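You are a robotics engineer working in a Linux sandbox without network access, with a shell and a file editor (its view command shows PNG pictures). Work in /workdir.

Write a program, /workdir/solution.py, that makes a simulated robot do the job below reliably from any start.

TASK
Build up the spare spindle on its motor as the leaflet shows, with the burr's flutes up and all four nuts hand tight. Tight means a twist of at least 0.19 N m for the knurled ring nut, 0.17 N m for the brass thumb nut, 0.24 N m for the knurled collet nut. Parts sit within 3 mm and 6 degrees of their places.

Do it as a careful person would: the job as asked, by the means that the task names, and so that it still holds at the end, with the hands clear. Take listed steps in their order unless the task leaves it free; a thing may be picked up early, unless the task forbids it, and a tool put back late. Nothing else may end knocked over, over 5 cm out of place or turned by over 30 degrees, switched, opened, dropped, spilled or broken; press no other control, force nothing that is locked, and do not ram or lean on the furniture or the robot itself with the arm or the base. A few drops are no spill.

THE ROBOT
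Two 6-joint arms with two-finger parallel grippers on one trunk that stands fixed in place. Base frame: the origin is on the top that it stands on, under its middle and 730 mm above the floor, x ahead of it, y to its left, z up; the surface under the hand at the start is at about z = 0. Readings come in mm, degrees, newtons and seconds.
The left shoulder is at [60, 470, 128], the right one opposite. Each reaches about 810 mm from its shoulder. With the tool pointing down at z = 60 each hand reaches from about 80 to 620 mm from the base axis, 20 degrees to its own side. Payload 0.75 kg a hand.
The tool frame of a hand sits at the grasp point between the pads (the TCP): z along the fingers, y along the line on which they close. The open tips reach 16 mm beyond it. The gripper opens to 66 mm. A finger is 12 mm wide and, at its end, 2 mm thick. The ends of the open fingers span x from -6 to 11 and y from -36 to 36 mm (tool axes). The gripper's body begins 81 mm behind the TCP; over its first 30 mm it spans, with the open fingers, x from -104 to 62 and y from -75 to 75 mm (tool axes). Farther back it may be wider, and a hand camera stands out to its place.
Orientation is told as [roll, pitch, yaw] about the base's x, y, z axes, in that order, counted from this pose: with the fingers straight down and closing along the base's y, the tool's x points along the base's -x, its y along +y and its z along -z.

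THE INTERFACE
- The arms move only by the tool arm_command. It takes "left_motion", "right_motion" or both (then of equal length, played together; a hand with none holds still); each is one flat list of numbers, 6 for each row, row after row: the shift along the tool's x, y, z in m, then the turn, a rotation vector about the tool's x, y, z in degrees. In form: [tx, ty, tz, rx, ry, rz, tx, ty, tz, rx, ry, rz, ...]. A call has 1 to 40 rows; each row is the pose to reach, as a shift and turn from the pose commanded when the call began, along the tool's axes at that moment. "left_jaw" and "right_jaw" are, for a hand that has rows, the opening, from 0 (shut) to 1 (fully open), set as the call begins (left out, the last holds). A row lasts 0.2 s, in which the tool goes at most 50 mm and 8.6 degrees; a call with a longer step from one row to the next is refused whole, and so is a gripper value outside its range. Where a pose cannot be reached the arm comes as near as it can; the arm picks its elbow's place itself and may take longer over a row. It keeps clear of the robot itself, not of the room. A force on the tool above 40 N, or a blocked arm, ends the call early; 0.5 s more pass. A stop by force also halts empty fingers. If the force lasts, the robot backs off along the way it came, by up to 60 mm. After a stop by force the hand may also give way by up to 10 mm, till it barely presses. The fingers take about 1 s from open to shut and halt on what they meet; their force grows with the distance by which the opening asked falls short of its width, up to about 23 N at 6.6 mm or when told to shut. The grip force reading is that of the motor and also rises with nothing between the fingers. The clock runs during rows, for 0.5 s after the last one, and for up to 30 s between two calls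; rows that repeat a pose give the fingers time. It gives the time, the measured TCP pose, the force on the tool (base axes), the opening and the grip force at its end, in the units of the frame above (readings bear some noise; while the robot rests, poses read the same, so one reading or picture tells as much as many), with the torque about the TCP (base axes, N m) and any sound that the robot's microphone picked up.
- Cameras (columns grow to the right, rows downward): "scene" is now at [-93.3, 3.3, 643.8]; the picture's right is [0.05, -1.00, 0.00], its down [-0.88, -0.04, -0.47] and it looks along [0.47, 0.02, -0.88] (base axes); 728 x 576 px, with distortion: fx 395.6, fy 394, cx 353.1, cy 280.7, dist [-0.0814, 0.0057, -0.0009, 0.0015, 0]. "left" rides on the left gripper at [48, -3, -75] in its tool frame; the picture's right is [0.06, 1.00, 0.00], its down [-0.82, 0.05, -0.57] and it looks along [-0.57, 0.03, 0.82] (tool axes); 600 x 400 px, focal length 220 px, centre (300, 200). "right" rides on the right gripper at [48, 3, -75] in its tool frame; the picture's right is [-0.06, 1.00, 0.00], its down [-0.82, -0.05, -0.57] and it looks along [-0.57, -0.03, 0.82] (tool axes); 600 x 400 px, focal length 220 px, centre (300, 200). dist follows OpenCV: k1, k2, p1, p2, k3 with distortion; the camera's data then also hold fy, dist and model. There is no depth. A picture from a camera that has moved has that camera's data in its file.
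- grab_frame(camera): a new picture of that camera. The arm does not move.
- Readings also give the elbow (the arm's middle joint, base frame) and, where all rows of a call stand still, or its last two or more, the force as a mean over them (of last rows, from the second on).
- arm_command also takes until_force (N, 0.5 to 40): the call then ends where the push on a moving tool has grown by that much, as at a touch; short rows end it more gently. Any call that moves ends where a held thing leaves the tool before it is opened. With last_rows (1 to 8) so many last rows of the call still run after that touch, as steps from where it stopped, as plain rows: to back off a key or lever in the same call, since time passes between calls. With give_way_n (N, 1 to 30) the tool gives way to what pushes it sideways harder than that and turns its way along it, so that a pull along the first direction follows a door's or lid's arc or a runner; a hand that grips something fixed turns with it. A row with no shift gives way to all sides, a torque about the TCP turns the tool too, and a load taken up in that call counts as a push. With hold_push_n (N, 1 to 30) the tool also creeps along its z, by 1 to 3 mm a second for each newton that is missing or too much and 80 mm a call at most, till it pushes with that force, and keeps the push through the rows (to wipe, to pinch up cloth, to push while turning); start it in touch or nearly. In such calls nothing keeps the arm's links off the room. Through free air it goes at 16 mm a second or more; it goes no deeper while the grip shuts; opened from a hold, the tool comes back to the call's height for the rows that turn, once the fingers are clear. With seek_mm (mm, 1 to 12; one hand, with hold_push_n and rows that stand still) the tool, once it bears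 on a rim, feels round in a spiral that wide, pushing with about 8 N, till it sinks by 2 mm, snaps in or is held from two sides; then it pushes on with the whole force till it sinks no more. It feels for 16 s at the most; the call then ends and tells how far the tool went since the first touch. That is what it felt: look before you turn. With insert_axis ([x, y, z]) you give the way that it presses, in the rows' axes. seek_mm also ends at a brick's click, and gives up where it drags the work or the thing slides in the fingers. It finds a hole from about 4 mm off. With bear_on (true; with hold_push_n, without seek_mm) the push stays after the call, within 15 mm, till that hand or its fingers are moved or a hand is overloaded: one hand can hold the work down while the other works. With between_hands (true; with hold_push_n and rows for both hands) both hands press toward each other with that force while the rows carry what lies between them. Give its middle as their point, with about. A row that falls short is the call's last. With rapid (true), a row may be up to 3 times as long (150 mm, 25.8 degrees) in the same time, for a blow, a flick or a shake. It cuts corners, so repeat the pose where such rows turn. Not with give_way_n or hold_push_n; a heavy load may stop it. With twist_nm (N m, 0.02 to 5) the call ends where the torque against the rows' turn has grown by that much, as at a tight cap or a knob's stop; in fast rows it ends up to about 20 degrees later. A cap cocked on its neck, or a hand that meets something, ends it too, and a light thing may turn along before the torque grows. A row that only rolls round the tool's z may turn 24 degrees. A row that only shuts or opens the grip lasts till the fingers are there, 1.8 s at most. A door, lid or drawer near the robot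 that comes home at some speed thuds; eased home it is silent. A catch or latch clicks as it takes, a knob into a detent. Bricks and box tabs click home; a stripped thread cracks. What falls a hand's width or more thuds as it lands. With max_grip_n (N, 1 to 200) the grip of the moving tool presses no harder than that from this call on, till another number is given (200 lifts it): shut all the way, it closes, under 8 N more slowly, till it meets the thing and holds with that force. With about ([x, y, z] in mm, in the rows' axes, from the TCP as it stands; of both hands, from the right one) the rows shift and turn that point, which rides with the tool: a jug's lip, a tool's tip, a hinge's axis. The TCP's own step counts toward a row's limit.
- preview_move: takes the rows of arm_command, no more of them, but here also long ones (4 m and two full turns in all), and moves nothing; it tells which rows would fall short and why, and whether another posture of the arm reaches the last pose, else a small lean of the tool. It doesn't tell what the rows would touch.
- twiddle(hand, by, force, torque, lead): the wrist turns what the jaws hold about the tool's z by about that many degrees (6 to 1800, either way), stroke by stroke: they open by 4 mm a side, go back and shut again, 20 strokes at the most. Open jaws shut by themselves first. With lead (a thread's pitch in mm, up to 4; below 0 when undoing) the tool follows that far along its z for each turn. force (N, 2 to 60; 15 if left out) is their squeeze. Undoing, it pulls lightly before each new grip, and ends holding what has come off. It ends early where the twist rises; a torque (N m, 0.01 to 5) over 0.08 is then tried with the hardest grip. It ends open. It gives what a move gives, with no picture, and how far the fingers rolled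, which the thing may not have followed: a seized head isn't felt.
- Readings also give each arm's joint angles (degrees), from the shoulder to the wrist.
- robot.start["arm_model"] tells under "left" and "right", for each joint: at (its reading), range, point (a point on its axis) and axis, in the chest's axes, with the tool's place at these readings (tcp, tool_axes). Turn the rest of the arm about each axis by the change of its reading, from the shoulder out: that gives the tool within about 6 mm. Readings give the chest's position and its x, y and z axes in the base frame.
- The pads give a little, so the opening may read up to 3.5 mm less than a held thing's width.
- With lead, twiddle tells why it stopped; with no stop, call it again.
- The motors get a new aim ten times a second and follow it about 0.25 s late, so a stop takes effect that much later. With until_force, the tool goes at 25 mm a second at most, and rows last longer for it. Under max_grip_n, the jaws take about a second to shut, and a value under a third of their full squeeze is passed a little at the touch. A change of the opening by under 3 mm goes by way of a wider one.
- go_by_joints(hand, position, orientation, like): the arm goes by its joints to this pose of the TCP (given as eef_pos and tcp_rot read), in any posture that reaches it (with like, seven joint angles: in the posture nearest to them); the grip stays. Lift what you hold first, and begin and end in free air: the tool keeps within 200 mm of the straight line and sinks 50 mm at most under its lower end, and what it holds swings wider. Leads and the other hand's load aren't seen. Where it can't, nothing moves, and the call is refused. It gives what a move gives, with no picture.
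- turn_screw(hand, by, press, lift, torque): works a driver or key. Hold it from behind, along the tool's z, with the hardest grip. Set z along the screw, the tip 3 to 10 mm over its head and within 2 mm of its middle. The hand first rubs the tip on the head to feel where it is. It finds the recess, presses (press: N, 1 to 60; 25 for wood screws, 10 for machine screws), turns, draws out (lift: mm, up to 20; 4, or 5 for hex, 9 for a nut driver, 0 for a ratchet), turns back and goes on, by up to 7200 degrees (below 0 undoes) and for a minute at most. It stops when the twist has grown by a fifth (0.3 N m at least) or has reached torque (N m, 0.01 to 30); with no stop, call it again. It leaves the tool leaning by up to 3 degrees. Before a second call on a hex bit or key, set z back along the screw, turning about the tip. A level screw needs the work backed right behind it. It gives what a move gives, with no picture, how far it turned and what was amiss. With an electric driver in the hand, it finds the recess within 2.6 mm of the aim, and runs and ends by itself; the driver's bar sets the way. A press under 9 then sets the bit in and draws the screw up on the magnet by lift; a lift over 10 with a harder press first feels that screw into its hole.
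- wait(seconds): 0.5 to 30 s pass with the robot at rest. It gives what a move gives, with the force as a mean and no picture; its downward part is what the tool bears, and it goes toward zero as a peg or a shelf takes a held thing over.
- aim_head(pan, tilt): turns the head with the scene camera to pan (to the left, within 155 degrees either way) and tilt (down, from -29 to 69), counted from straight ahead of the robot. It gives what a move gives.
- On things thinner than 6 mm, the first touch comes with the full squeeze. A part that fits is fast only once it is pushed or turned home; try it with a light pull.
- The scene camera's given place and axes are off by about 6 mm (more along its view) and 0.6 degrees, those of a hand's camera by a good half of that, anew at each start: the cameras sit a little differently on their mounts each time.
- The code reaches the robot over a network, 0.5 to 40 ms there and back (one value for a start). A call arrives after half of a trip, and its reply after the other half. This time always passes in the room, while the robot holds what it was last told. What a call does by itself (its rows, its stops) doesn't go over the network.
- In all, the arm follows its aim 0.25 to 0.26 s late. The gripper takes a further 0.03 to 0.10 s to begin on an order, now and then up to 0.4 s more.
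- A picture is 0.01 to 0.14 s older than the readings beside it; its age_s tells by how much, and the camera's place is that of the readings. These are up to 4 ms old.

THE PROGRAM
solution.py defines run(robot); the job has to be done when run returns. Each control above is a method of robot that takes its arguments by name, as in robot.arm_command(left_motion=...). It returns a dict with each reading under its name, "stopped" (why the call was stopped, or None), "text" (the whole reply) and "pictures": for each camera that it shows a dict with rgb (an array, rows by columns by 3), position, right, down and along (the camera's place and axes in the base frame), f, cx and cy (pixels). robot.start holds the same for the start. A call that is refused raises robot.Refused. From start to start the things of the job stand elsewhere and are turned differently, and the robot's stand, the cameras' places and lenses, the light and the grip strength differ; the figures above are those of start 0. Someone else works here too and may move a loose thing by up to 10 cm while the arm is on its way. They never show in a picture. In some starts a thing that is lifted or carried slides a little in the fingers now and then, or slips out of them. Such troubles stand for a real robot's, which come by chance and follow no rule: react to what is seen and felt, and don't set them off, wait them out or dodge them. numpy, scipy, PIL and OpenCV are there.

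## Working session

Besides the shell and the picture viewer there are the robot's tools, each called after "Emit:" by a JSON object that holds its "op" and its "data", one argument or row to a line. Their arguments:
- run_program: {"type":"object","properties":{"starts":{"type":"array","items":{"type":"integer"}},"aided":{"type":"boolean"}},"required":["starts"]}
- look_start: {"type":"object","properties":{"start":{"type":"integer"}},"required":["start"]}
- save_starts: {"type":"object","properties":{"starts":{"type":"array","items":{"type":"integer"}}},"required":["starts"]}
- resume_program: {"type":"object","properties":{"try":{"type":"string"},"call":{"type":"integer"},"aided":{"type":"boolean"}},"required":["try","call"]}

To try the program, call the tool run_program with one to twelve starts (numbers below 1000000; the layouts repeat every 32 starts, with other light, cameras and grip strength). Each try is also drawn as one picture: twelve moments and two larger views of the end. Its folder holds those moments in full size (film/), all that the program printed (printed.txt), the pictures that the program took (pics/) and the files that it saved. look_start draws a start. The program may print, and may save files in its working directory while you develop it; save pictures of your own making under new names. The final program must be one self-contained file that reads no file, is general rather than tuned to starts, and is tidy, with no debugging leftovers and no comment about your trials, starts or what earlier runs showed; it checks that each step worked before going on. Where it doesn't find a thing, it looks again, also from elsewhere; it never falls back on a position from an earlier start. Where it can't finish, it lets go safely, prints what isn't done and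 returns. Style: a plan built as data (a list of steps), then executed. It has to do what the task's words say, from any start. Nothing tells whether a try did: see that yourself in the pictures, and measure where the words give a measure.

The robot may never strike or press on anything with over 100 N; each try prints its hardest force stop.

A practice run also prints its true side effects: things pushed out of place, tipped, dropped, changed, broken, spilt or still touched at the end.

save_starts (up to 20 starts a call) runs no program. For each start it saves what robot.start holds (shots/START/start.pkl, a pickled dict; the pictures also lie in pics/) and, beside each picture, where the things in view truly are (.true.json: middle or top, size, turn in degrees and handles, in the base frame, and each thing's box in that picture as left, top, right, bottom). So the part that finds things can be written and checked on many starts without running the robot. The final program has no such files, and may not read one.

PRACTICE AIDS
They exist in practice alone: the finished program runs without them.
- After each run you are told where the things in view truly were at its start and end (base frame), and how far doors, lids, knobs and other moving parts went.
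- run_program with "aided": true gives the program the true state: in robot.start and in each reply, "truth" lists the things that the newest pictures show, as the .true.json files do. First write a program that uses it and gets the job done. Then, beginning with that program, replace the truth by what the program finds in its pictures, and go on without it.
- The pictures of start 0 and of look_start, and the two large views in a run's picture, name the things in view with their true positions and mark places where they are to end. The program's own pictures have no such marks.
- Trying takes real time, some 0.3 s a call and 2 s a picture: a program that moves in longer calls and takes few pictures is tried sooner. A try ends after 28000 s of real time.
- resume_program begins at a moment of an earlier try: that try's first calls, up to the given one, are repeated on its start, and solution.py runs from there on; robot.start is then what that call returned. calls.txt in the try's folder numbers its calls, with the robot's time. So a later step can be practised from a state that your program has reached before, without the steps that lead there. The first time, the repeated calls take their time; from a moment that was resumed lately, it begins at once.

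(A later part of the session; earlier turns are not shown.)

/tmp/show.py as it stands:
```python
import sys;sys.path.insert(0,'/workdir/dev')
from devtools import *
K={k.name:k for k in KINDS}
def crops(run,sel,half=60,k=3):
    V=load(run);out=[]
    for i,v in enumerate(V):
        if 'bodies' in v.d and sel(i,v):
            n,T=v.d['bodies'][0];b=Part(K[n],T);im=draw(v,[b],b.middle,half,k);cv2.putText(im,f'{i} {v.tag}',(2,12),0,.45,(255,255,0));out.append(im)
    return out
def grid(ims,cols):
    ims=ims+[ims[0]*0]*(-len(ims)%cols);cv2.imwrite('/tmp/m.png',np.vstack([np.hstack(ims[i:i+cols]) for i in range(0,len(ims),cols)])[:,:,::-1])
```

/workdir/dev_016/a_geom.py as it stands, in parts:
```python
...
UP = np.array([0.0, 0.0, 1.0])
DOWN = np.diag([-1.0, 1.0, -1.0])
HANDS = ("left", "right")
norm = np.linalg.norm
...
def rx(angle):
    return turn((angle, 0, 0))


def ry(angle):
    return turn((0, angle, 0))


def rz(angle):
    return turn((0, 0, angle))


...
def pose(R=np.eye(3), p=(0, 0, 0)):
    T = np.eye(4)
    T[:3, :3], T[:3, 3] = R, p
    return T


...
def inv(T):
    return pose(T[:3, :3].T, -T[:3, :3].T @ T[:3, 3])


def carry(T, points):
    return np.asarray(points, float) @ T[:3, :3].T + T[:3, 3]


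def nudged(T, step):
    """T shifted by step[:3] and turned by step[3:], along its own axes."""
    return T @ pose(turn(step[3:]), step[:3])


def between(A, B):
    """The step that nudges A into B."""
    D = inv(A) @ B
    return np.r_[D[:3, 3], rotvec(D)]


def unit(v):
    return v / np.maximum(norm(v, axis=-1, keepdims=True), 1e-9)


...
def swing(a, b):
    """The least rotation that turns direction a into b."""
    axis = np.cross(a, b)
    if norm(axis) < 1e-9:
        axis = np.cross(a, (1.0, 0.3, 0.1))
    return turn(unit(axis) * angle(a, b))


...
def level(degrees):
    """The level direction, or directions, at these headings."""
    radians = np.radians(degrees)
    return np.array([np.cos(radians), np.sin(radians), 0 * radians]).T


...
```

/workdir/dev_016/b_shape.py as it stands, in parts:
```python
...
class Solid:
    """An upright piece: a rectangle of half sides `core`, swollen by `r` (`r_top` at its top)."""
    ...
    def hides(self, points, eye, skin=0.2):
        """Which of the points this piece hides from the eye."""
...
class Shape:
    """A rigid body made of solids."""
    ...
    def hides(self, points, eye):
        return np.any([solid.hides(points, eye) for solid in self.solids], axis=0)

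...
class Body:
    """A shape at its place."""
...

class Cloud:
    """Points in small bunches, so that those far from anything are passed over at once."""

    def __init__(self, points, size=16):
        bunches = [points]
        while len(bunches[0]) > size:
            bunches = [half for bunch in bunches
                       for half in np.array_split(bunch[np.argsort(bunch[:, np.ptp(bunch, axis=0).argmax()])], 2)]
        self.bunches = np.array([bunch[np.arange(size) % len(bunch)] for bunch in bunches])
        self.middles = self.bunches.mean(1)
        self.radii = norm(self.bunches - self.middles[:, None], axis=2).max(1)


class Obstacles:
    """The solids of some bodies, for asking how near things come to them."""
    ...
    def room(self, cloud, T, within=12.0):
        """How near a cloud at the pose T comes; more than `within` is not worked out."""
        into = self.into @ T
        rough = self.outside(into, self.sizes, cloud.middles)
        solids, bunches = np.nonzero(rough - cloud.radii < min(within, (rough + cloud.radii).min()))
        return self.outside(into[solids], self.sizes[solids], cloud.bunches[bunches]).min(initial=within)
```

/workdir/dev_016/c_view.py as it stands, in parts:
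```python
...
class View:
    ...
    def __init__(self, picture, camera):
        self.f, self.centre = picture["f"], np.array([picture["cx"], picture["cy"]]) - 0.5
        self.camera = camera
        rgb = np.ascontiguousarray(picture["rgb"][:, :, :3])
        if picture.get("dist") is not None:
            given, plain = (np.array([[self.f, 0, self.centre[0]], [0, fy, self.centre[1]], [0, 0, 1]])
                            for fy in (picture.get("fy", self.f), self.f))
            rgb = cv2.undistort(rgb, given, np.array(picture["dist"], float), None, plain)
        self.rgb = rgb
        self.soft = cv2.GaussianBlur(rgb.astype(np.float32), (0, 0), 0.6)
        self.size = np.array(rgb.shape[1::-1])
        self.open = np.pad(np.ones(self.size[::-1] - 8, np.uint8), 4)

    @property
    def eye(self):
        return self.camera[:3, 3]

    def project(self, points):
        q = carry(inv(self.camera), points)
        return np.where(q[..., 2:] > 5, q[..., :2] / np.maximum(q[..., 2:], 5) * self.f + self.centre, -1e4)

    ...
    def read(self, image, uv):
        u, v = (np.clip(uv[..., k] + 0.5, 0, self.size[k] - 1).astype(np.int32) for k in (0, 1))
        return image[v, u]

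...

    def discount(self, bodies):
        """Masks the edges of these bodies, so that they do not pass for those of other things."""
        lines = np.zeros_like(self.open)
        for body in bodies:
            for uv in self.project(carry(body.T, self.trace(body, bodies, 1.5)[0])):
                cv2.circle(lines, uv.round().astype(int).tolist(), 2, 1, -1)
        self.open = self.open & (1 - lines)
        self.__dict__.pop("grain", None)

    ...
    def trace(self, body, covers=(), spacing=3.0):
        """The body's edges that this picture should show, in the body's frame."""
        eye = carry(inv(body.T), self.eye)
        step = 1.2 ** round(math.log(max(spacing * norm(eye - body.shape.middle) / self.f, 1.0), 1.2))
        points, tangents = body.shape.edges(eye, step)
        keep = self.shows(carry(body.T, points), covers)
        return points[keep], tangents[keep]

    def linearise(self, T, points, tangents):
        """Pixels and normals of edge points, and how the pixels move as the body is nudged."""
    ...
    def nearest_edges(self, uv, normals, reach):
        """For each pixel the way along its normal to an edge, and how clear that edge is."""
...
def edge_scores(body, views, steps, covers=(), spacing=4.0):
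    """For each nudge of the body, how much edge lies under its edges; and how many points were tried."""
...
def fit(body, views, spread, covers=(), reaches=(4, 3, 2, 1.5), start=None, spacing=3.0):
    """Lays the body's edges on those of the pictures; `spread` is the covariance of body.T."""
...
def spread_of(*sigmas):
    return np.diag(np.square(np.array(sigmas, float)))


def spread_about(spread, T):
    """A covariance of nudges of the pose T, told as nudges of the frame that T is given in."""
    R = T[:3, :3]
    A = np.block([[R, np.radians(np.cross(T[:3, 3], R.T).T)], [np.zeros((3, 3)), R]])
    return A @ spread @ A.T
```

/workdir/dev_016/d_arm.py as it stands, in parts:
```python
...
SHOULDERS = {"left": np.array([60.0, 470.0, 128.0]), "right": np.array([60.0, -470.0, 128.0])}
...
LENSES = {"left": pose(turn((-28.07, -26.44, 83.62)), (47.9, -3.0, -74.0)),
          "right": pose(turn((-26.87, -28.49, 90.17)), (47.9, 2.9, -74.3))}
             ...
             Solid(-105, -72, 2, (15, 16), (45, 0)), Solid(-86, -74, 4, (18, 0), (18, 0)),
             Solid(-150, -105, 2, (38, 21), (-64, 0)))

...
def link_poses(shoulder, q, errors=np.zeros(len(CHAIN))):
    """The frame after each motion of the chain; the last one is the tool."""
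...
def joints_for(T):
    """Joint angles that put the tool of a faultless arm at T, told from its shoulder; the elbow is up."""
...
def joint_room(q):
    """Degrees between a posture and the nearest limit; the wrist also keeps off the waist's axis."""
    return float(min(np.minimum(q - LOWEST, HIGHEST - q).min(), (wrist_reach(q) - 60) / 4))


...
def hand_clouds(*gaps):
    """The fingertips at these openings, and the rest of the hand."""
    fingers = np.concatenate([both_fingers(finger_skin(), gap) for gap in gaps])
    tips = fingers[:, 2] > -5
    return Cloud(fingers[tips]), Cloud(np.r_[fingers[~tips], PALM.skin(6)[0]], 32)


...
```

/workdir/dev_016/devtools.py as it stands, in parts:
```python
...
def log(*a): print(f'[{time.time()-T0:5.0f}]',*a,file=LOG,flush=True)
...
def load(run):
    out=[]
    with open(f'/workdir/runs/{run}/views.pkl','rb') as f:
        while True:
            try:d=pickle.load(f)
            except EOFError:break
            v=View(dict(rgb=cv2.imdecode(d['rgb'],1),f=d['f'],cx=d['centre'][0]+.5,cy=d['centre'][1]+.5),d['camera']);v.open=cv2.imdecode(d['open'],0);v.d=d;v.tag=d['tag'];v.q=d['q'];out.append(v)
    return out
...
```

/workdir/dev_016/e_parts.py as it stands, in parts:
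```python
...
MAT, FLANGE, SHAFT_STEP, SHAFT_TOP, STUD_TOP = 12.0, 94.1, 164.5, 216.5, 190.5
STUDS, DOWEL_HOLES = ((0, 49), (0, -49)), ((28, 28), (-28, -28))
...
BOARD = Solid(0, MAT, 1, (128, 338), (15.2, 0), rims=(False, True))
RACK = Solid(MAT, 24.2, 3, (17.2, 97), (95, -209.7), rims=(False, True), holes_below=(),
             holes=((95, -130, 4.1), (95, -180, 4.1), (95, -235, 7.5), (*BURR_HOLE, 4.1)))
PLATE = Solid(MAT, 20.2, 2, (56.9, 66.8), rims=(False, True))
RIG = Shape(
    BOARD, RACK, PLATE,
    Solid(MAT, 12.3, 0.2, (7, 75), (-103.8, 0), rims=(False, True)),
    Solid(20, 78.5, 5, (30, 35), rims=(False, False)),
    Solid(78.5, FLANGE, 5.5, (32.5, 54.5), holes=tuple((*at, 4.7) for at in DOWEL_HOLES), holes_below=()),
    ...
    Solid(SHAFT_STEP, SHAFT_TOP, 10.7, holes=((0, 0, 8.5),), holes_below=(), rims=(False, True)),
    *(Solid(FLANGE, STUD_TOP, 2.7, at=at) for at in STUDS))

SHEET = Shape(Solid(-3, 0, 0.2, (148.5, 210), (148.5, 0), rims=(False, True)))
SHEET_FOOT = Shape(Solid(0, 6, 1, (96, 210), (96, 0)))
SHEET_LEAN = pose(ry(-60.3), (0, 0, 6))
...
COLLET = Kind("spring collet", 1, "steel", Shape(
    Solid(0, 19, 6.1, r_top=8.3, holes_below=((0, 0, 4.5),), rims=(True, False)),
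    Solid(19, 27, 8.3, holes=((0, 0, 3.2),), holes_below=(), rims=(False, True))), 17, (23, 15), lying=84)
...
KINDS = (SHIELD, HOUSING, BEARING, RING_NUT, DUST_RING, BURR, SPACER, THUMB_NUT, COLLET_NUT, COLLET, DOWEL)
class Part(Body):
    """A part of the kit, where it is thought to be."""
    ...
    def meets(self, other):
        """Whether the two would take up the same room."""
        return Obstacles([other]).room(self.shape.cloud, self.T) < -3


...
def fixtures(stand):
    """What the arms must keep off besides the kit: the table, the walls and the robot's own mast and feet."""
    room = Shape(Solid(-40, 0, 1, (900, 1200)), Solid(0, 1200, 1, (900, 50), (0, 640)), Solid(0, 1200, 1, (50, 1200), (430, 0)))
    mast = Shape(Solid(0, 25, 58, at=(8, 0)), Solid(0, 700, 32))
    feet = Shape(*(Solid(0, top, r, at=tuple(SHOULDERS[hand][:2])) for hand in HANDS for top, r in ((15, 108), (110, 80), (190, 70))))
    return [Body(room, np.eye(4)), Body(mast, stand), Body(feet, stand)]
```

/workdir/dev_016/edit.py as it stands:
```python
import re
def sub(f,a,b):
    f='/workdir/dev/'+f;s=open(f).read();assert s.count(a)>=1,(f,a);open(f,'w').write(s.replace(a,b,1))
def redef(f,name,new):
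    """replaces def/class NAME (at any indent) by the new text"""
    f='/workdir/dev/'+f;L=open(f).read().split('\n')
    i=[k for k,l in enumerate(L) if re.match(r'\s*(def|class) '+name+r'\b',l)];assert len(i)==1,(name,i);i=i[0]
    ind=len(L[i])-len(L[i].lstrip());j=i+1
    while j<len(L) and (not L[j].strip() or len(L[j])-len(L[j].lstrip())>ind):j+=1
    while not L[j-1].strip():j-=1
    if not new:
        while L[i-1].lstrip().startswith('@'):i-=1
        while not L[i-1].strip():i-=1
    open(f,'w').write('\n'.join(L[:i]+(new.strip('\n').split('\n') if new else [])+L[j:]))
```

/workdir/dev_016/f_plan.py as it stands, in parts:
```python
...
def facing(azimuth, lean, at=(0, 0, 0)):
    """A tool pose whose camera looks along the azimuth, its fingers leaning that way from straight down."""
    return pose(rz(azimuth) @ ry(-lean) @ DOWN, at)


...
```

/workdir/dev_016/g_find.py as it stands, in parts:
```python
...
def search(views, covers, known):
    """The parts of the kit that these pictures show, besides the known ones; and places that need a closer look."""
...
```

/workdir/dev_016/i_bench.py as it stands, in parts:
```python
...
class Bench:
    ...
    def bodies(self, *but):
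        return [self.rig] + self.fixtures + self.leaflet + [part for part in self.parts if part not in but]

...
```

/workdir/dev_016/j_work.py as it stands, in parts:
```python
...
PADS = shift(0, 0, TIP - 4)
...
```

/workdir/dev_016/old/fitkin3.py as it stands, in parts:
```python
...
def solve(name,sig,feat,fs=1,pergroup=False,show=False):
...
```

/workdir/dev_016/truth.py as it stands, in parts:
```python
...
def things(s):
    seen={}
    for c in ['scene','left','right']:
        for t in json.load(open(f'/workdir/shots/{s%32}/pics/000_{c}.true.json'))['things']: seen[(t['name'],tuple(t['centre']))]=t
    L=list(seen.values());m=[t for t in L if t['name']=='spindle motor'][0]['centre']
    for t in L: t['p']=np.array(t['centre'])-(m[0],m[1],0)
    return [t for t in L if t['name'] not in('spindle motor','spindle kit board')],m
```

```bash
cd /workdir && cp solution.py /tmp/sol016.py && cat > solution.py <<'E'
import sys;sys.path.insert(0,'/workdir/dev_016')
from f_plan import *
import pickle
def run(robot):
    rng=np.random.default_rng(1);out=[]
    r=robot.start
    for n in range(360):
        hand=HANDS[n%2];side=1 if hand=='left' else -1
        roll,pitch,yaw=r[hand+'_tcp_rot'];aim=pose(rz(yaw)@ry(pitch)@rx(roll)@DOWN,r[hand+'_eef_pos'])
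        sh=SHOULDERS[hand]
        while True:
            psi=-side*rng.uniform(0,122);az=psi+rng.normal()*50;lean=rng.uniform(-45,25);z=rng.choice([15,15,40,80]);spin=rng.choice([0,0,0,45,-45,90,-90])
            P=[facing(az,lean,(*(sh[:2]+d*level(psi)[:2]),z))@pose(rz(spin)) for d in np.arange(290,95,-8.)]
            Q=[joints_for(inv(pose(p=sh))@T) for T in P]
            k=next((i for i,q in enumerate(Q) if joint_room(q)<1),len(P))
            if k>14 and max(norm(between(aim,T)[3:]) for T in P)<175: break
        P=P[:k]
        q0=joints_for(inv(pose(p=sh))@aim)
        P=[link_poses(pose(p=sh),q0+(Q[0]-q0)*s)[-1] for s in (.25,.5,.75)]+P
        rows=np.array([between(aim,T) for T in P])*(1e-3,1e-3,1e-3,1,1,1)
        try: t=robot.preview_move(**{hand+'_motion':rows.ravel().tolist()})['text']
        except robot.Refused as e: t='REFUSED '+str(e)
        out.append((hand,P,t))
    pickle.dump(out,open('prev.pkl','wb'))
E
```

```text
(no output)
```

Emit:
{"op": "run_program", "data": {
  "starts": [27],
  "aided": true
}}

```text
start 27: the program ran to its end; ended at 14 s after 360 calls; force stops 0; side effects: none; picture: runs/017_start27/film.png
truly, at the start (base frame, mm): steel dowel middle [161.0, -106.0, 27.0], turned 17.0 degrees; steel dowel middle [258.0, -306.0, 27.0], turned -14.0 degrees; end shield middle [254.0, 341.0, 23.0], turned -33.0 degrees; ball bearing middle [384.0, 74.0, 6.0], turned -116.0 degrees; ball bearing middle [465.0, 233.0, 6.0], turned 87.0 degrees; brass spacer middle [37.0, 323.0, 8.0], turned 130.0 degrees; nose housing middle [100.0, 221.0, 50.0], turned -48.0 degrees; dust ring middle [332.0, -284.0, 17.0], turned 87.0 degrees; spring collet middle [134.0, -229.0, 26.0], turned 154.0 degrees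; gold trimming burr middle [285.0, -260.0, 43.0], turned -90.0 degrees; knurled ring nut middle [331.0, -144.0, 18.0], turned 171.0 degrees; brass thumb nut middle [211.0, -131.0, 20.0], turned 106.0 degrees; brass thumb nut middle [230.0, -73.0, 20.0], turned -98.0 degrees; knurled collet nut middle [243.0, -264.0, 24.0], turned 37.0 degrees; spindle motor middle [190.0, 30.0, 114.0], turned -90.0 degrees; spindle kit board middle [205.0, 30.0, 12.0], turned -90.0 degrees
truly, at the end (base frame, mm): steel dowel middle [161.0, -106.0, 27.0], turned 17.0 degrees; steel dowel middle [258.0, -306.0, 27.0], turned -14.0 degrees; end shield middle [254.0, 341.0, 23.0], turned -33.0 degrees; ball bearing middle [384.0, 74.0, 6.0], turned -116.0 degrees; ball bearing middle [465.0, 233.0, 6.0], turned 87.0 degrees; brass spacer middle [37.0, 323.0, 8.0], turned 130.0 degrees; nose housing middle [100.0, 221.0, 50.0], turned -48.0 degrees; dust ring middle [332.0, -284.0, 17.0], turned 87.0 degrees; spring collet middle [134.0, -229.0, 26.0], turned 154.0 degrees; gold trimming burr middle [285.0, -260.0, 43.0], turned -90.0 degrees; knurled ring nut middle [331.0, -144.0, 18.0], turned 171.0 degrees; brass thumb nut middle [211.0, -131.0, 20.0], turned 106.0 degrees; brass thumb nut middle [230.0, -73.0, 20.0], turned -98.0 degrees; knurled collet nut middle [243.0, -264.0, 24.0], turned 37.0 degrees; spindle motor middle [190.0, 30.0, 114.0], turned -90.0 degrees; spindle kit board middle [205.0, 30.0, 12.0], turned -90.0 degrees
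```

```bash
cd /workdir && cp /tmp/sol016.py solution.py && cd /tmp && python - <<'E'
import pickle,re,collections
O=pickle.load(open('/workdir/runs/017_start27/prev.pkl','rb'))
for h,P,t in O[:4]: print(h,len(P),t[:600].replace('\n',' | '),'\n')
c=collections.Counter(re.sub(r'[\d.]+','N',x) for h,P,t in O for x in re.findall(r'row \d+: ([^;]*);',t));print(c)
E
```

```text
left 28 left hand would fall short: row 25, 26, 27, 28 (row 25: the arm would meet the robot's body; short by 4.0 mm and 0.0 degrees; no clear posture reaches the last pose from here) 

right 20 right hand would fall short: row 18, 19, 20 (row 18: the arm would meet the robot's body; short by 10.0 mm and 0.0 degrees; no clear posture reaches the last pose from here; it does with the tool turned by [-13.0, 7.0, 0.0] degrees about the base axes) 

left 28 left hand would fall short: row 24, 25, 26, 27, 28 (row 24: the arm would meet the robot's body; short by 6.0 mm and 0.0 degrees; no clear posture reaches the last pose from here) 

right 28 right hand would fall short: row 22, 23, 24, 25, 26, 27, 28 (row 22: the arm would meet the robot's body; short by 8.0 mm and 0.0 degrees; no clear posture reaches the last pose from here) 

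Counter({"the arm would meet the robot's body": 345, 'joint N at its end (N is at the shoulder)': 12})
```

```bash
cd /tmp && cat > /tmp/body.py <<'E'
import sys;sys.path.insert(0,'/workdir/dev')
from devtools import *
import re
O=pickle.load(open('/workdir/runs/017_start27/prev.pkl','rb'))
B=[]
for h,P,t in O:
    m=re.search(r"row (\d+): the arm would meet the robot's body; short by ([\d.]+) mm",t)
    if m and int(m[1])>5:
        k=int(m[1])-1;T=P[k].copy();T[:3,3]+=unit(P[k-1][:3,3]-P[k][:3,3])*float(m[2])
        S=pose(p=SHOULDERS[h]*(1,1,0));B.append((h,inv(S)@T,joints_for(inv(pose(p=SHOULDERS[h]))@T)))
E
python - <<'E'
exec(open('/tmp/body.py').read())
print(len(B))
im=np.full((700,1400,3),255,np.uint8)
for h,T,q in B:
    o=np.array([350,350])+(700*(h=='right'),0);c={15:(255,0,0),40:(0,160,0),80:(0,0,255)}[round(T[2,3])]
    u=(o+(-T[1,3],-T[0,3])*np.array(1.)).astype(int);cv2.circle(im,tuple(u.tolist()),2,c,-1)
    w=carry(T,(0,0,-95));v=(o+(-w[1],-w[0])).astype(int);cv2.line(im,tuple(u.tolist()),tuple(v.tolist()),c,1)
for o in (350,1050):
    for r in (100,150,200): cv2.circle(im,(o,350),r,(0,0,0),1)
cv2.imwrite('/tmp/m.png',im[:,:,::-1])
E
```

```text
312
```

View /tmp/m.png

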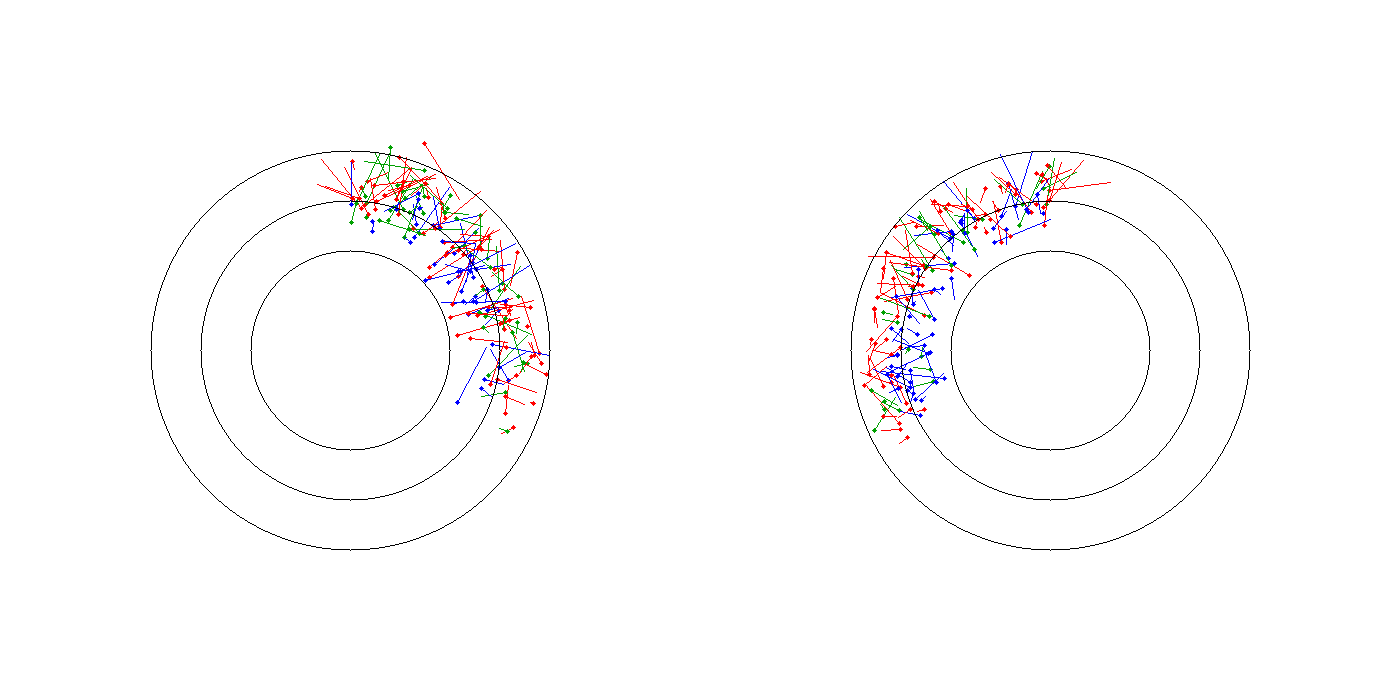

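```bash
cd /tmp && export OPENBLAS_NUM_THREADS=1 && timeout 500 python - <<'E'
exec(open('/tmp/body.py').read())
from scipy.optimize import least_squares
Ts=np.array([T for h,T,q in B])
def model(p,Ts=Ts):
    # balls on the hand against a capsule
    pts=np.array([[0,0,p[0]],[p[1],p[2],p[3]],[p[1],-p[2],p[3]],[p[4],0,p[5]],[p[6],0,p[7]]]);r=np.array([p[8],p[9],p[9],p[10],p[11]])
    W=np.einsum('nij,kj->nki',Ts[:,:3,:3],pts)+Ts[:,None,:3,3]
    d=np.sqrt((W[...,0]-p[13])**2+W[...,1]**2+np.maximum(W[...,2]-p[12],0)**2)-r
    return d
best=None
rng=np.random.default_rng(0)
for k in range(30):
    p0=np.array([0,0,60,-90,-80,-120,45,-90,120,100,110,100,80,0.])+rng.normal(size=14)*12
    r=least_squares(lambda p:model(p).min(1),p0,loss='soft_l1',f_scale=2)
    if best is None or r.cost<best.cost:best=r
d=model(best.x);print(best.x.round(),np.percentile(d.min(1),[1,5,25,50,75,95,99]),np.bincount(d.argmin(1)))
F=fixtures(np.eye(4))[2];ob=Obstacles([F])
rooms=np.array([min(ob.room(c,pose(p=SHOULDERS[h]*(1,1,0))@T,60) for c in hand_clouds(40)) for h,T,q in B]);print(np.percentile(rooms,[1,5,25,50,75,95,99]))
E
```

```text
[  19.   -1.   38.  -30. -122. -456.   -7. -162.  114.  138.  429.  202.   51.    2.] [-17.63 -11.85  -4.26   0.03   3.92  10.58  14.67] [ 24 104 130   2  52]
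[-20.07  -8.4    5.34  16.41  24.    32.71  40.11]
```

```bash
cd /workdir/dev
python - <<'E'
from edit import *
# ---- shapes: group
sub('b_shape.py','''class Cloud:''','''class Group:
    """Some bodies at their places, as one shape whose edges can be fitted."""

    def __init__(self, *bodies):
        self.bodies, self.middle = bodies, bodies[0].middle

    def edges(self, eye, step):
        found = []
        for body in self.bodies:
            points, tangents = body.shape.edges(carry(inv(body.T), eye), step)
            points, tangents = carry(body.T, points), tangents @ body.T[:3, :3].T
            keep = ~np.any([other.hides(points, eye) & (other is not body) for other in self.bodies], axis=0)
            found.append((points[keep], tangents[keep]))
        return tuple(np.concatenate(part) for part in zip(*found))


class Cloud:''')
sub('e_parts.py','''RIG = Shape(
    BOARD, RACK, PLATE,
    Solid(MAT, 12.3, 0.2, (7, 75), (-103.8, 0), rims=(False, True)),
''','''KIT_BOARD = Shape(BOARD, RACK, Solid(MAT, 12.3, 0.2, (7, 75), (-103.8, 0), rims=(False, True)))
MOTOR = Shape(
    PLATE,
''')
sub('e_parts.py','''for at in STUDS))

SHEET =''','''for at in STUDS))
RIG = Shape(*KIT_BOARD.solids, *MOTOR.solids)

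SHEET =''')
# ---- view masks
sub('c_view.py','''        self.open = np.pad(np.ones(self.size[::-1] - 8, np.uint8), 4)
''','''        self.unmask()
''')
redef('c_view.py','discount','''
    def unmask(self):
        self.open = np.pad(np.ones(self.size[::-1] - 8, np.uint8), 4)
        self.__dict__.pop("grain", None)

    def discount(self, bodies, covers=()):
        """Masks the edges of these bodies, so that they do not pass for those of other things."""
        lines = np.zeros_like(self.open)
        for body in bodies:
            for uv in self.project(carry(body.T, self.trace(body, [*bodies, *covers], 1.5)[0])):
                cv2.circle(lines, uv.round().astype(int).tolist(), 2, 1, -1)
        self.open = self.open & (1 - lines)
        self.__dict__.pop("grain", None)
''')
sub('d_arm.py','''             Solid(-150, -105, 2, (38, 21), (-64, 0)))''','''             Solid(-150, -105, 2, (43, 21), (-68, 0)), Solid(-105, -94, 2, (21, 21), (-83, 0)))''')
E
cd /tmp && cat > /tmp/mot.py <<'E'
from show import *
def unline(v): v.open=cv2.morphologyEx(v.open,cv2.MORPH_CLOSE,np.ones((13,13),np.uint8));v.open[:4]=v.open[-4:]=0;v.open[:,:4]=v.open[:,-4:]=0
def walk(run):
    fitted=[]
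    for i,v in enumerate(load(run)):
        held=[Part(K[n],T) for n,T in v.d.get('bodies',[])]
        yield i,v,held,list(fitted)
        if v.tag=='after': fitted=[p for p in fitted if not p.meets(held[0])]+held
E
export OPENBLAS_NUM_THREADS=1; timeout 550 python - <<'E'
from mot import *
for run in ('016_start0','016_start18'):
  for i,v,held,fitted in walk(run):
    if v.tag not in('hand','after'):continue
    if run[-2:]=='t0' and not 55<i<100: continue
    unline(v);cov=held+fitted;t=time.time()
    board,motor=Body(KIT_BOARD,np.eye(4)),Body(MOTOR,np.eye(4))
    b=fit(board,[v],spread_about(spread_of(1,1,1,.3,.3,.3),v.camera),cov+[motor],(4,3,2,1.5),spacing=4)
    motor.T=b.T
    still=fit(motor,[v],spread_of(.3,.3,.3,.05,.05,.1),cov,(2,1.5),spacing=4)
    steps=np.array([(x,y,0,0,0,a) for x in np.arange(-8,8.1,1) for y in np.arange(-8,8.1,1) for a in np.arange(-4,4.1,1)])
    st=nudged(motor.T,steps[edge_scores(motor,[v],steps,cov,5)[0].argmax()])
    m=fit(motor,[v],spread_of(5,5,.3,.05,.05,3),cov,(3,2,1.5),st,4)
    print(i,v.tag,held[0].kind.name[-8:],'board',round(b.share,2),b.count,'still',round(still.share,2),'moved',round(m.share,2),m.count,between(b.T,m.T)[[0,1,5]].round(1),round(time.time()-t,2))
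E
```

```text
56 hand ring nut board 0.97 148 still 0.53 moved 0.59 318 [ 0.  -0.1  0. ] 0.26
57 after ring nut board 0.96 211 still 0.6 moved 0.61 274 [-0.1 -0.3 -0.2] 0.18
58 after ring nut board 0.99 345 still 0.7 moved 0.66 297 [-0.3 -0.1  0.3] 0.15
62 hand  housing board 0.95 142 still 0.74 moved 0.86 78 [0.5 0.3 0.8] 0.14
63 hand  housing board 0.94 131 still 0.7 moved 0.67 203 [-0.1  0.1 -0.7] 0.19
64 after  housing board 0.98 256 still 0.72 moved 0.71 167 [-0.1 -0.1  0.1] 0.19
70 hand humb nut board 1.0 321 still 0.66 moved 0.65 259 [-0.4  0.1 -0.2] 0.19
71 after humb nut board 0.97 327 still 0.61 moved 0.62 272 [-0.  -0.2 -0.4] 0.16
79 hand humb nut board 0.93 259 still 0.5 moved 0.49 247 [-0.6 -2.  -0.1] 0.15
80 hand humb nut board 0.95 242 still 0.54 moved 0.56 233 [-0.3 -0.5  0.2] 0.16
81 after humb nut board 0.9 254 still 0.19 moved 0.56 265 [ 2.1 -3.9  2. ] 0.17
85 hand ust ring board 0.94 249 still 0.25 moved 0.62 146 [ 2.7 -2.1  1.7] 0.16
86 hand ust ring board 0.94 252 still 0.25 moved 0.57 114 [ 2.7 -1.8  1.6] 0.18
87 hand ust ring board 0.96 247 still 0.24 moved 0.67 110 [ 3.  -2.9  1.8] 0.14
88 hand ust ring board 0.94 250 still 0.24 moved 0.56 108 [ 2.6 -1.2  1.6] 0.17
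89 hand ust ring board 0.94 246 still 0.24 moved 0.66 106 [ 3.  -2.8  1.8] 0.16
90 hand ust ring board 0.94 243 still 0.22 moved 0.7 104 [ 2.8 -2.5  1.7] 0.17
91 hand ust ring board 0.74 31 still 0.0 moved 0.0 0 [-8. -8. -4.] 0.08
95 hand ust ring board 0.95 229 still 0.24 moved 0.58 154 [ 2.7 -0.8  1.4] 0.2
96 hand ust ring board 0.94 214 still 0.21 moved 0.64 112 [ 3.  -1.7  1.2] 0.17
97 hand ust ring board 0.92 211 still 0.22 moved 0.6 111 [ 3.1 -2.4  1.9] 0.12
98 hand ust ring board 0.94 236 still 0.22 moved 0.63 113 [ 2.8 -1.9  1.5] 0.12
99 hand ust ring board 0.94 237 still 0.21 moved 0.57 111 [ 3.  -2.3  2.1] 0.15
14 hand el dowel board 0.87 204 still 0.83 moved 0.84 379 [-0.1 -0.3 -0.1] 0.17
15 hand el dowel board 0.87 175 still 0.86 moved 0.87 320 [-0.2  0.3 -0.1] 0.18
16 after el dowel board 0.98 211 still 0.88 moved 0.87 577 [-0.1  0.4  0. ] 0.16
20 hand el dowel board 0.84 246 still 0.74 moved 0.76 323 [-0.   0.2 -0.2] 0.18
21 hand el dowel board 0.98 41 still 0.81 moved 0.78 120 [-0.7  0.8  0.2] 0.15
29 hand el dowel board 0.93 274 still 0.91 moved 0.92 338 [ 0.1 -0.1  0. ] 0.18
30 hand el dowel board 0.86 236 still 0.89 moved 0.89 434 [0.1 0.1 0.1] 0.17
31 after el dowel board 0.94 249 still 0.9 moved 0.9 444 [ 0.5 -0.5  0. ] 0.15
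37 hand d shield board 0.96 56 still 0.0 moved 0.0 0 [-8. -8. -4.] 0.07
38 hand d shield board 0.9 103 still 0.79 moved 0.77 201 [ 0. -0.  0.] 0.14
39 hand d shield board 0.89 104 still 0.82 moved 0.82 198 [-0.1 -0.2 -0.1] 0.13
40 hand d shield board 0.89 107 still 0.84 moved 0.82 197 [-0.1 -0.3 -0.2] 0.13
41 hand d shield board 0.9 105 still 0.81 moved 0.82 195 [-0.1 -0.3 -0.1] 0.13
42 hand d shield board 0.88 136 still 0.88 moved 0.86 265 [ 0.  -0.   0.1] 0.13
43 after d shield board 0.89 167 still 0.83 moved 0.84 416 [-0.1 -0.3 -0.1] 0.18
47 hand  bearing board 0.88 113 still 0.78 moved 0.79 123 [-0.   0.   0.3] 0.15
48 hand  bearing board 0.95 105 still 0.82 moved 0.86 262 [-0.1 -0.2  0. ] 0.18
49 after  bearing board 0.92 169 still 0.69 moved 0.73 308 [ 0.1 -0.   0.1] 0.18
53 hand s spacer board 0.96 185 still 0.68 moved 0.69 208 [-0.1  0.2 -0.1] 0.15
54 hand s spacer board 0.99 173 still 0.72 moved 0.72 308 [-0.4  0.1  0.1] 0.17
55 after s spacer board 0.96 213 still 0.65 moved 0.64 328 [-0.1  0.3  0.1] 0.17
59 hand  bearing board 0.97 245 still 0.48 moved 0.58 206 [-0.1  0.3 -0.6] 0.15
60 hand  bearing board 0.97 185 still 0.58 moved 0.61 332 [-0.3  0.2  0.1] 0.19
61 after  bearing board 0.97 335 still 0.66 moved 0.7 282 [-0.4  0.2  0.4] 0.19
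65 hand ring nut board 0.96 199 still 0.61 moved 0.7 158 [-0.2  0.3 -0. ] 0.19
66 hand ring nut board 0.97 160 still 0.68 moved 0.68 288 [-0.4  0.2  0.1] 0.15
67 after ring nut board 0.98 323 still 0.66 moved 0.68 272 [-0.2  0.4  0.1] 0.17
68 after ring nut board 0.98 347 still 0.58 moved 0.67 273 [-0.2  0.4  0.1] 0.19
72 hand  housing board 1.0 88 still 0.62 moved 0.67 123 [0.2 0.1 0.3] 0.15
73 hand  housing board 0.98 117 still 0.54 moved 0.57 316 [-0.4  0.2  0.3] 0.16
74 after  housing board 0.96 249 still 0.52 moved 0.6 250 [-0.4  0.2  0.5] 0.17
78 hand humb nut board 0.99 271 still 0.59 moved 0.6 227 [-0.2  0.4 -0.3] 0.15
79 hand humb nut board 0.99 244 still 0.67 moved 0.64 220 [-0.7  1.5 -0.1] 0.16
80 after humb nut board 0.97 325 still 0.57 moved 0.57 266 [-0.5  1.7 -0.1] 0.15
84 hand humb nut board 0.98 252 still 0.57 moved 0.55 252 [-0.6 -0.2  0.2] 0.13
85 hand humb nut board 1.0 234 still 0.64 moved 0.64 230 [-0.6 -0.1  0.2] 0.16
86 after humb nut board 0.99 259 still 0.59 moved 0.58 246 [-0.6 -0.2 -0.2] 0.17
90 hand ust ring board 0.99 142 still 0.72 moved 0.69 74 [0.1 1.2 0.6] 0.16
91 hand ust ring board 0.98 127 still 0.71 moved 0.7 125 [-0.4 -0.9 -0. ] 0.18
92 after ust ring board 1.0 188 still 0.69 moved 0.74 132 [-0.2 -0.1  0.1] 0.16
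96 hand g collet board 0.98 121 still 0.71 moved 0.76 97 [-0.1 -0.1  0.6] 0.12
97 hand g collet board 0.99 142 still 0.78 moved 0.76 72 [-0.   0.9  0.5] 0.17
98 after g collet board 1.0 156 still 0.72 moved 0.67 85 [0.  0.8 0.2] 0.16
104 hand ing burr board 1.0 111 still 0.71 moved 0.67 79 [0.5 0.8 1. ] 0.14
105 hand ing burr board 1.0 116 still 0.72 moved 0.72 86 [-0.   1.   0.5] 0.16
106 after ing burr board 1.0 154 still 0.53 moved 0.62 80 [1.1 1.9 1.6] 0.18
110 hand llet nut board 0.99 99 still 0.54 moved 0.66 82 [0.5 0.7 1.1] 0.17
111 hand llet nut board 0.97 115 still 0.82 moved 0.89 48 [-0.3  0.9  0.2] 0.16
112 after llet nut board 0.98 156 still 0.65 moved 0.62 55 [-0.1  0.9  0. ] 0.18
113 after llet nut board 0.97 317 still 0.53 moved 0.53 132 [ 0.   0.6 -1. ] 0.18
```

```bash
cd /tmp && cat > /tmp/held.py <<'E'
from mot import *
import re
def cases(runs):
    out=[]
    for run in runs:
        L=[l for l in open(f'/workdir/runs/{run}/log.txt')]
        H=[];hand=None
        for j,l in enumerate(L):
            m=re.search(r'  grip .* (left|right) ',l)
            if m: hand=m[1];first=True
            if 'held foot' in l:
                m=re.search(r'TRUE \[(.*)\] tilt (\d+)',l);n=re.search(r'narrow \[(.*?)\] (\S+) wide \[(.*?)\] (\S+)',L[j-1])
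                H.append((hand,first,np.array(m[1].split(),float) if m else None,int(m[2]) if m else None,n));first=False
        k=0
        for i,v,held,fitted in walk(run):
            if v.tag=='hand':
                hand,first,c,tilt,n=H[k];k+=1
                if c is None or (run[-2:]=='t0' and i>80):continue
                out.append((run,i,v,held[0],fitted,hand,first,c,tilt,n))
    return out
E
export OPENBLAS_NUM_THREADS=1; timeout 550 python - <<'E'
from held import *
C=cases(['016_start0','016_start1','016_start18','016_start42','016_start27'])
R={}
for run,i,v,p,fitted,hand,first,c,tilt,n in C:
    if not first or min(tilt,180-tilt)>3: continue
    tool=v.camera@inv(LENSES[hand]);T0=pose(swing(p.T[:3,2],UP)@p.T[:3,:3],0*c);T0[:3,3]=c-T0[:3,:3]@p.shape.middle
    if p.kind.round: v.unmask()
    else: unline(v)
    v.discount([Body(RIG,np.eye(4))],[Body(p.shape,T0)]+fitted)
    into=inv(T0)@tool@PADS
    f=fit(Body(p.shape,T0),[v],spread_about(spread_of(3,1,3,.8,1,1),into),[Body(RIG,np.eye(4))]+fitted,(4,3,2,1.5,1.5),spacing=2)
    d=carry(f.T,p.shape.middle)-c;d0=p.middle-c;ray=unit(c-v.eye)
    R.setdefault(p.kind.name,[]).append((d@ray,d0@ray,d@v.camera[:3,1],f.share,norm(c-v.eye)))
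for k,r in R.items():
    r=np.array(r);print(k[-10:],len(r),'depth err new',r[:,0].round(1),'old',r[:,1].round(1),'share',r[:,3].mean().round(2),'dist',r[:,4].mean().round())
E
```

```text
teel dowel 11 depth err new [ 1.5  3.   2.4  0.5 -0.4  2.6  0.5  1.9  3.2  3.2  4.1] old [ 2.   0.3 -0.3  0.4 -0.7  3.3  0.3 -0.6  0.8  1.6  2.2] share 0.73 dist 104.0
end shield 5 depth err new [-0.3 -0.4 -0.2 -0.2 -0.8] old [-0.3 -0.4 -0.2 -1.2 -0.4] share 0.69 dist 102.0
ll bearing 11 depth err new [ 0.   0.5 -0.7 -0.1 -0.2 -0.4 -1.  -0.5  0.1 -0.6 -0.2] old [ 0.1  0.5 -1.  -0.  -0.3 -0.4 -0.6 -0.5 -0.4 -0.7 -0.2] share 0.73 dist 98.0
ass spacer 6 depth err new [1.2 1.  1.1 1.2 0.6 0.2] old [1.2 0.9 1.3 0.1 0.7 0.1] share 0.79 dist 97.0
d ring nut 5 depth err new [1.9 0.2 1.2 0.5 0.7] old [1.5 0.9 1.5 0.5 0.6] share 0.67 dist 100.0
se housing 5 depth err new [-0.4 -0.5  0.6  0.3  0.2] old [-0.2 -0.5  0.6  0.5 -0. ] share 0.72 dist 115.0
 thumb nut 11 depth err new [1.6 3.6 0.6 2.4 2.8 1.2 1.9 4.6 3.2 4.2 3.7] old [2.6 0.  1.5 1.6 2.2 2.2 0.2 4.6 2.7 2.4 1.9] share 0.72 dist 99.0
dust ring 3 depth err new [1.2 0.8 0.2] old [-0.  -0.1 -0.9] share 0.71 dist 103.0
ing collet 3 depth err new [ 0.4  0.2 -1. ] old [0.5 1.  0.1] share 0.73 dist 104.0
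mming burr 3 depth err new [2.3 1.2 3.3] old [ 0.9 -0.   1.5] share 0.7 dist 112.0
collet nut 3 depth err new [0.7 1.  1.1] old [0.6 0.8 1.1] share 0.75 dist 93.0
```

```bash
cd /tmp && cat > /tmp/shp.py <<'E'
from held import *
C=cases(['016_start0','016_start1','016_start18','016_start42','016_start27'])
for kind in KINDS:
    if not kind.round: continue
    S=[];
    for run,i,v,p,fitted,hand,first,c,tilt,n in C:
        if p.kind is not kind or not first or min(tilt,180-tilt)>3: continue
        T0=pose(swing(p.T[:3,2],UP)@p.T[:3,:3],0*c);T0[:3,3]=c-T0[:3,:3]@p.shape.middle
        v.unmask();cov=[Body(RIG,np.eye(4))]+fitted;v.discount(cov[:1],[Body(p.shape,T0)]+fitted)
        f=fit(Body(p.shape,T0),[v],spread_of(.5,.5,.5,.7,.7,1),cov,(4,3,2),spacing=1.2)
        P,tg=v.trace(Body(p.shape,f.T),cov,1.2)
        key=[('flank',round(float(np.hypot(*a[:2])),1) if kind is not COLLET else int(a[2]>19)) if abs(t[2])>.5 else (round(float(a[2]),1),round(float(np.hypot(*a[:2])),1),'near' if (carry(inv(f.T),v.eye)[:2]@a[:2])>0 else 'far') for a,t in zip(P,tg)]
        S.append([v,T0,f.T,P,tg,key])
    keys=sorted({k[:2] for s in S for k in s[5]},key=str);x=np.zeros((len(keys),2));n=len(S)
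    for reach in (2.5,2,1.5,1.5,1.2):
        N=6*n+2*len(keys);H=np.zeros((N,N));g=np.zeros(N);st={}
        for j,(v,T0,T,P,tg,key) in enumerate(S):
            ki=np.array([keys.index(k[:2]) for k in key]);rad=unit(P*(1,1,0));Q=P+rad*x[ki,:1]+UP*x[ki,1:]
            uv,nm,mv=v.linearise(T,Q,tg);way,clear=v.nearest_edges(uv,nm,reach);Jp=(mv*nm[:,:,None]).sum(1)
            J=np.zeros((len(P),N));J[:,6*j:6*j+6]=Jp;J[np.arange(len(P)),6*n+2*ki]=(Jp[:,:3]*rad).sum(1);J[np.arange(len(P)),6*n+2*ki+1]=Jp[:,2]
            w=clear/(1+(way/(.2+reach/4))**2)**2;H+=J.T@(J*w[:,None]);g+=J.T@(w*way)
            b=1/np.array([.45,.45,.4,.6,.6,1])**2;H[6*j:6*j+6,6*j:6*j+6]+=np.diag(b);g[6*j:6*j+6]+=b*between(T,T0)
            for k,a,c in zip(key,way,clear): st.setdefault(k,[]).append((a,c))
        H[6*n:,6*n:]+=np.eye(2*len(keys))/.7**2;g[6*n:]-=x.ravel()/.7**2
        d=np.linalg.solve(H,g);x+=d[6*n:].reshape(-1,2)
        for j,s in enumerate(S): s[2]=nudged(s[2],d[6*j:6*j+6])
    print(kind.name,n)
    for k,dx in zip(keys,x):
        print('   ',k,dx.round(2),{kk[2:]:(len(a)//n,round(float(np.mean([c*(abs(w)<.7) for w,c in a])),2)) for kk,a in st.items() if kk[:2]==k})
E
export OPENBLAS_NUM_THREADS=1; timeout 550 python /tmp/shp.py
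```

```text
ball bearing 11
    ('flank', 23.3) [0.28 0.  ] {(): (22, 0.71)}
    (0.8, 12.8) [-0.04  0.27] {('far',): (30, 0.94), ('near',): (0, 0.62)}
    (0.8, 23.3) [0.18 0.14] {('near',): (51, 0.92)}
    (12.0, 12.8) [-0.27 -0.59] {('far',): (58, 0.94), ('near',): (44, 0.74)}
    (12.0, 15.8) [0.13 0.12] {('far',): (70, 0.99), ('near',): (70, 0.69)}
    (12.0, 19.9) [-0.06  0.18] {('far',): (90, 0.97), ('near',): (90, 0.99)}
    (12.0, 23.3) [ 0.07 -0.1 ] {('far',): (69, 0.92), ('near',): (73, 0.66)}
knurled ring nut 5
    ('flank', 19.7) [0.08 0.  ] {(): (21, 0.61)}
    (0.8, 12.8) [0.15 0.88] {('far',): (47, 0.85)}
    (0.8, 19.7) [-0.1   0.54] {('near',): (43, 0.87)}
    (11.0, 12.8) [ 0.14 -0.36] {('far',): (58, 0.81), ('near',): (40, 0.95)}
    (11.0, 19.7) [-0.1  -0.17] {('far',): (58, 0.88), ('near',): (61, 0.66)}
dust ring 3
    ('flank', 18.9) [-0.06 -0.  ] {(): (18, 0.6)}
    (0.8, 11.1) [0.33 0.54] {('far',): (43, 0.94)}
    (0.8, 18.9) [-0.12  0.34] {('near',): (42, 0.94)}
    (10.0, 11.1) [ 0.01 -0.52] {('far',): (50, 0.88), ('near',): (43, 0.77)}
    (10.0, 18.9) [-0.03 -0.12] {('far',): (57, 0.97), ('near',): (59, 0.88)}
gold trimming burr 3
    ('flank', 3.0) [-0.31 -0.  ] {(): (66, 0.9)}
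    ('flank', 3.9) [ 0.14 -0.  ] {(): (38, 0.75)}
    ('flank', 4.4) [-0.1 -0. ] {(): (9, 0.78)}
    (0.0, 3.0) [-0.18  0.02] {('near',): (10, 0.25)}
    (36.0, 4.4) [-0.21 -0.59] {('near',): (13, 0.95)}
    (41.0, 4.4) [-0.23  0.15] {('far',): (4, 0.92), ('near',): (14, 0.79)}
    (62.0, 3.9) [ 0.04 -0.18] {('far',): (12, 0.72), ('near',): (11, 0.63)}
brass spacer 6
    ('flank', 17.0) [-0.06 -0.  ] {(): (28, 0.63)}
    (0.8, 13.0) [0.03 0.5 ] {('far',): (43, 0.98), ('near',): (1, 0.83)}
    (0.8, 17.0) [-0.14  0.24] {('near',): (37, 0.96)}
    (16.0, 13.0) [-0.08 -0.24] {('far',): (58, 0.7), ('near',): (49, 0.89)}
    (16.0, 17.0) [-0.02 -0.25] {('far',): (47, 0.91), ('near',): (52, 0.79)}
brass thumb nut 11
    ('flank', 10.7) [-0.12  0.  ] {(): (21, 0.65)}
    (0.0, 7.0) [-0.32  0.53] {('near',): (1, 1.0)}
    (15.0, 10.7) [ 0.01 -0.33] {('near',): (33, 0.69), ('far',): (33, 0.79)}
    (15.0, 3.3) [ 0.17 -0.13] {('far',): (0, 0.57), ('near',): (0, 1.0)}
    (15.0, 3.4) [0.07 0.  ] {('near',): (15, 0.84), ('far',): (15, 0.83)}
    (4.0, 10.7) [-0.47  0.1 ] {('near',): (24, 0.63)}
knurled collet nut 3
    ('flank', 14.6) [-0.11  0.  ] {(): (8, 0.89)}
    ('flank', 15.7) [ 0.09 -0.  ] {(): (38, 0.49)}
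    (0.0, 15.7) [-0.07  0.1 ] {('near',): (38, 0.89)}
    (20.0, 15.7) [-0.16  0.01] {('far',): (7, 0.68), ('near',): (49, 0.86)}
    (24.0, 14.6) [-0.46  0.  ] {('far',): (46, 0.99), ('near',): (46, 0.79)}
    (24.0, 5.5) [ 0.06 -0.04] {('near',): (24, 0.93), ('far',): (24, 0.79)}
spring collet 3
    ('flank', 0) [ 0.21 -0.02] {(): (30, 0.87)}
    ('flank', 1) [0.02 0.  ] {(): (16, 0.82)}
    (0.0, 6.1) [ 0.06 -0.1 ] {('near',): (13, 0.75)}
    (27.0, 3.2) [-0.05 -0.41] {('far',): (14, 0.92), ('near',): (14, 0.86)}
    (27.0, 8.3) [-0.43  0.23] {('far',): (21, 0.92), ('near',): (25, 0.34)}
steel dowel 11
    ('flank', 3.9) [-0.13 -0.  ] {(): (10, 0.8)}
    ('flank', 4.0) [-0.14  0.  ] {(): (46, 0.67)}
    (0.7, 3.9) [-0.09  0.03] {('near',): (0, 1.0)}
    (0.7, 4.0) [-0.18  0.32] {('near',): (11, 0.97)}
    (30.0, 3.9) [-0.36  0.05] {('far',): (0, 0.14), ('near',): (0, 1.0)}
    (30.0, 4.0) [-0.18  0.08] {('far',): (7, 0.32), ('near',): (11, 0.51)}
```

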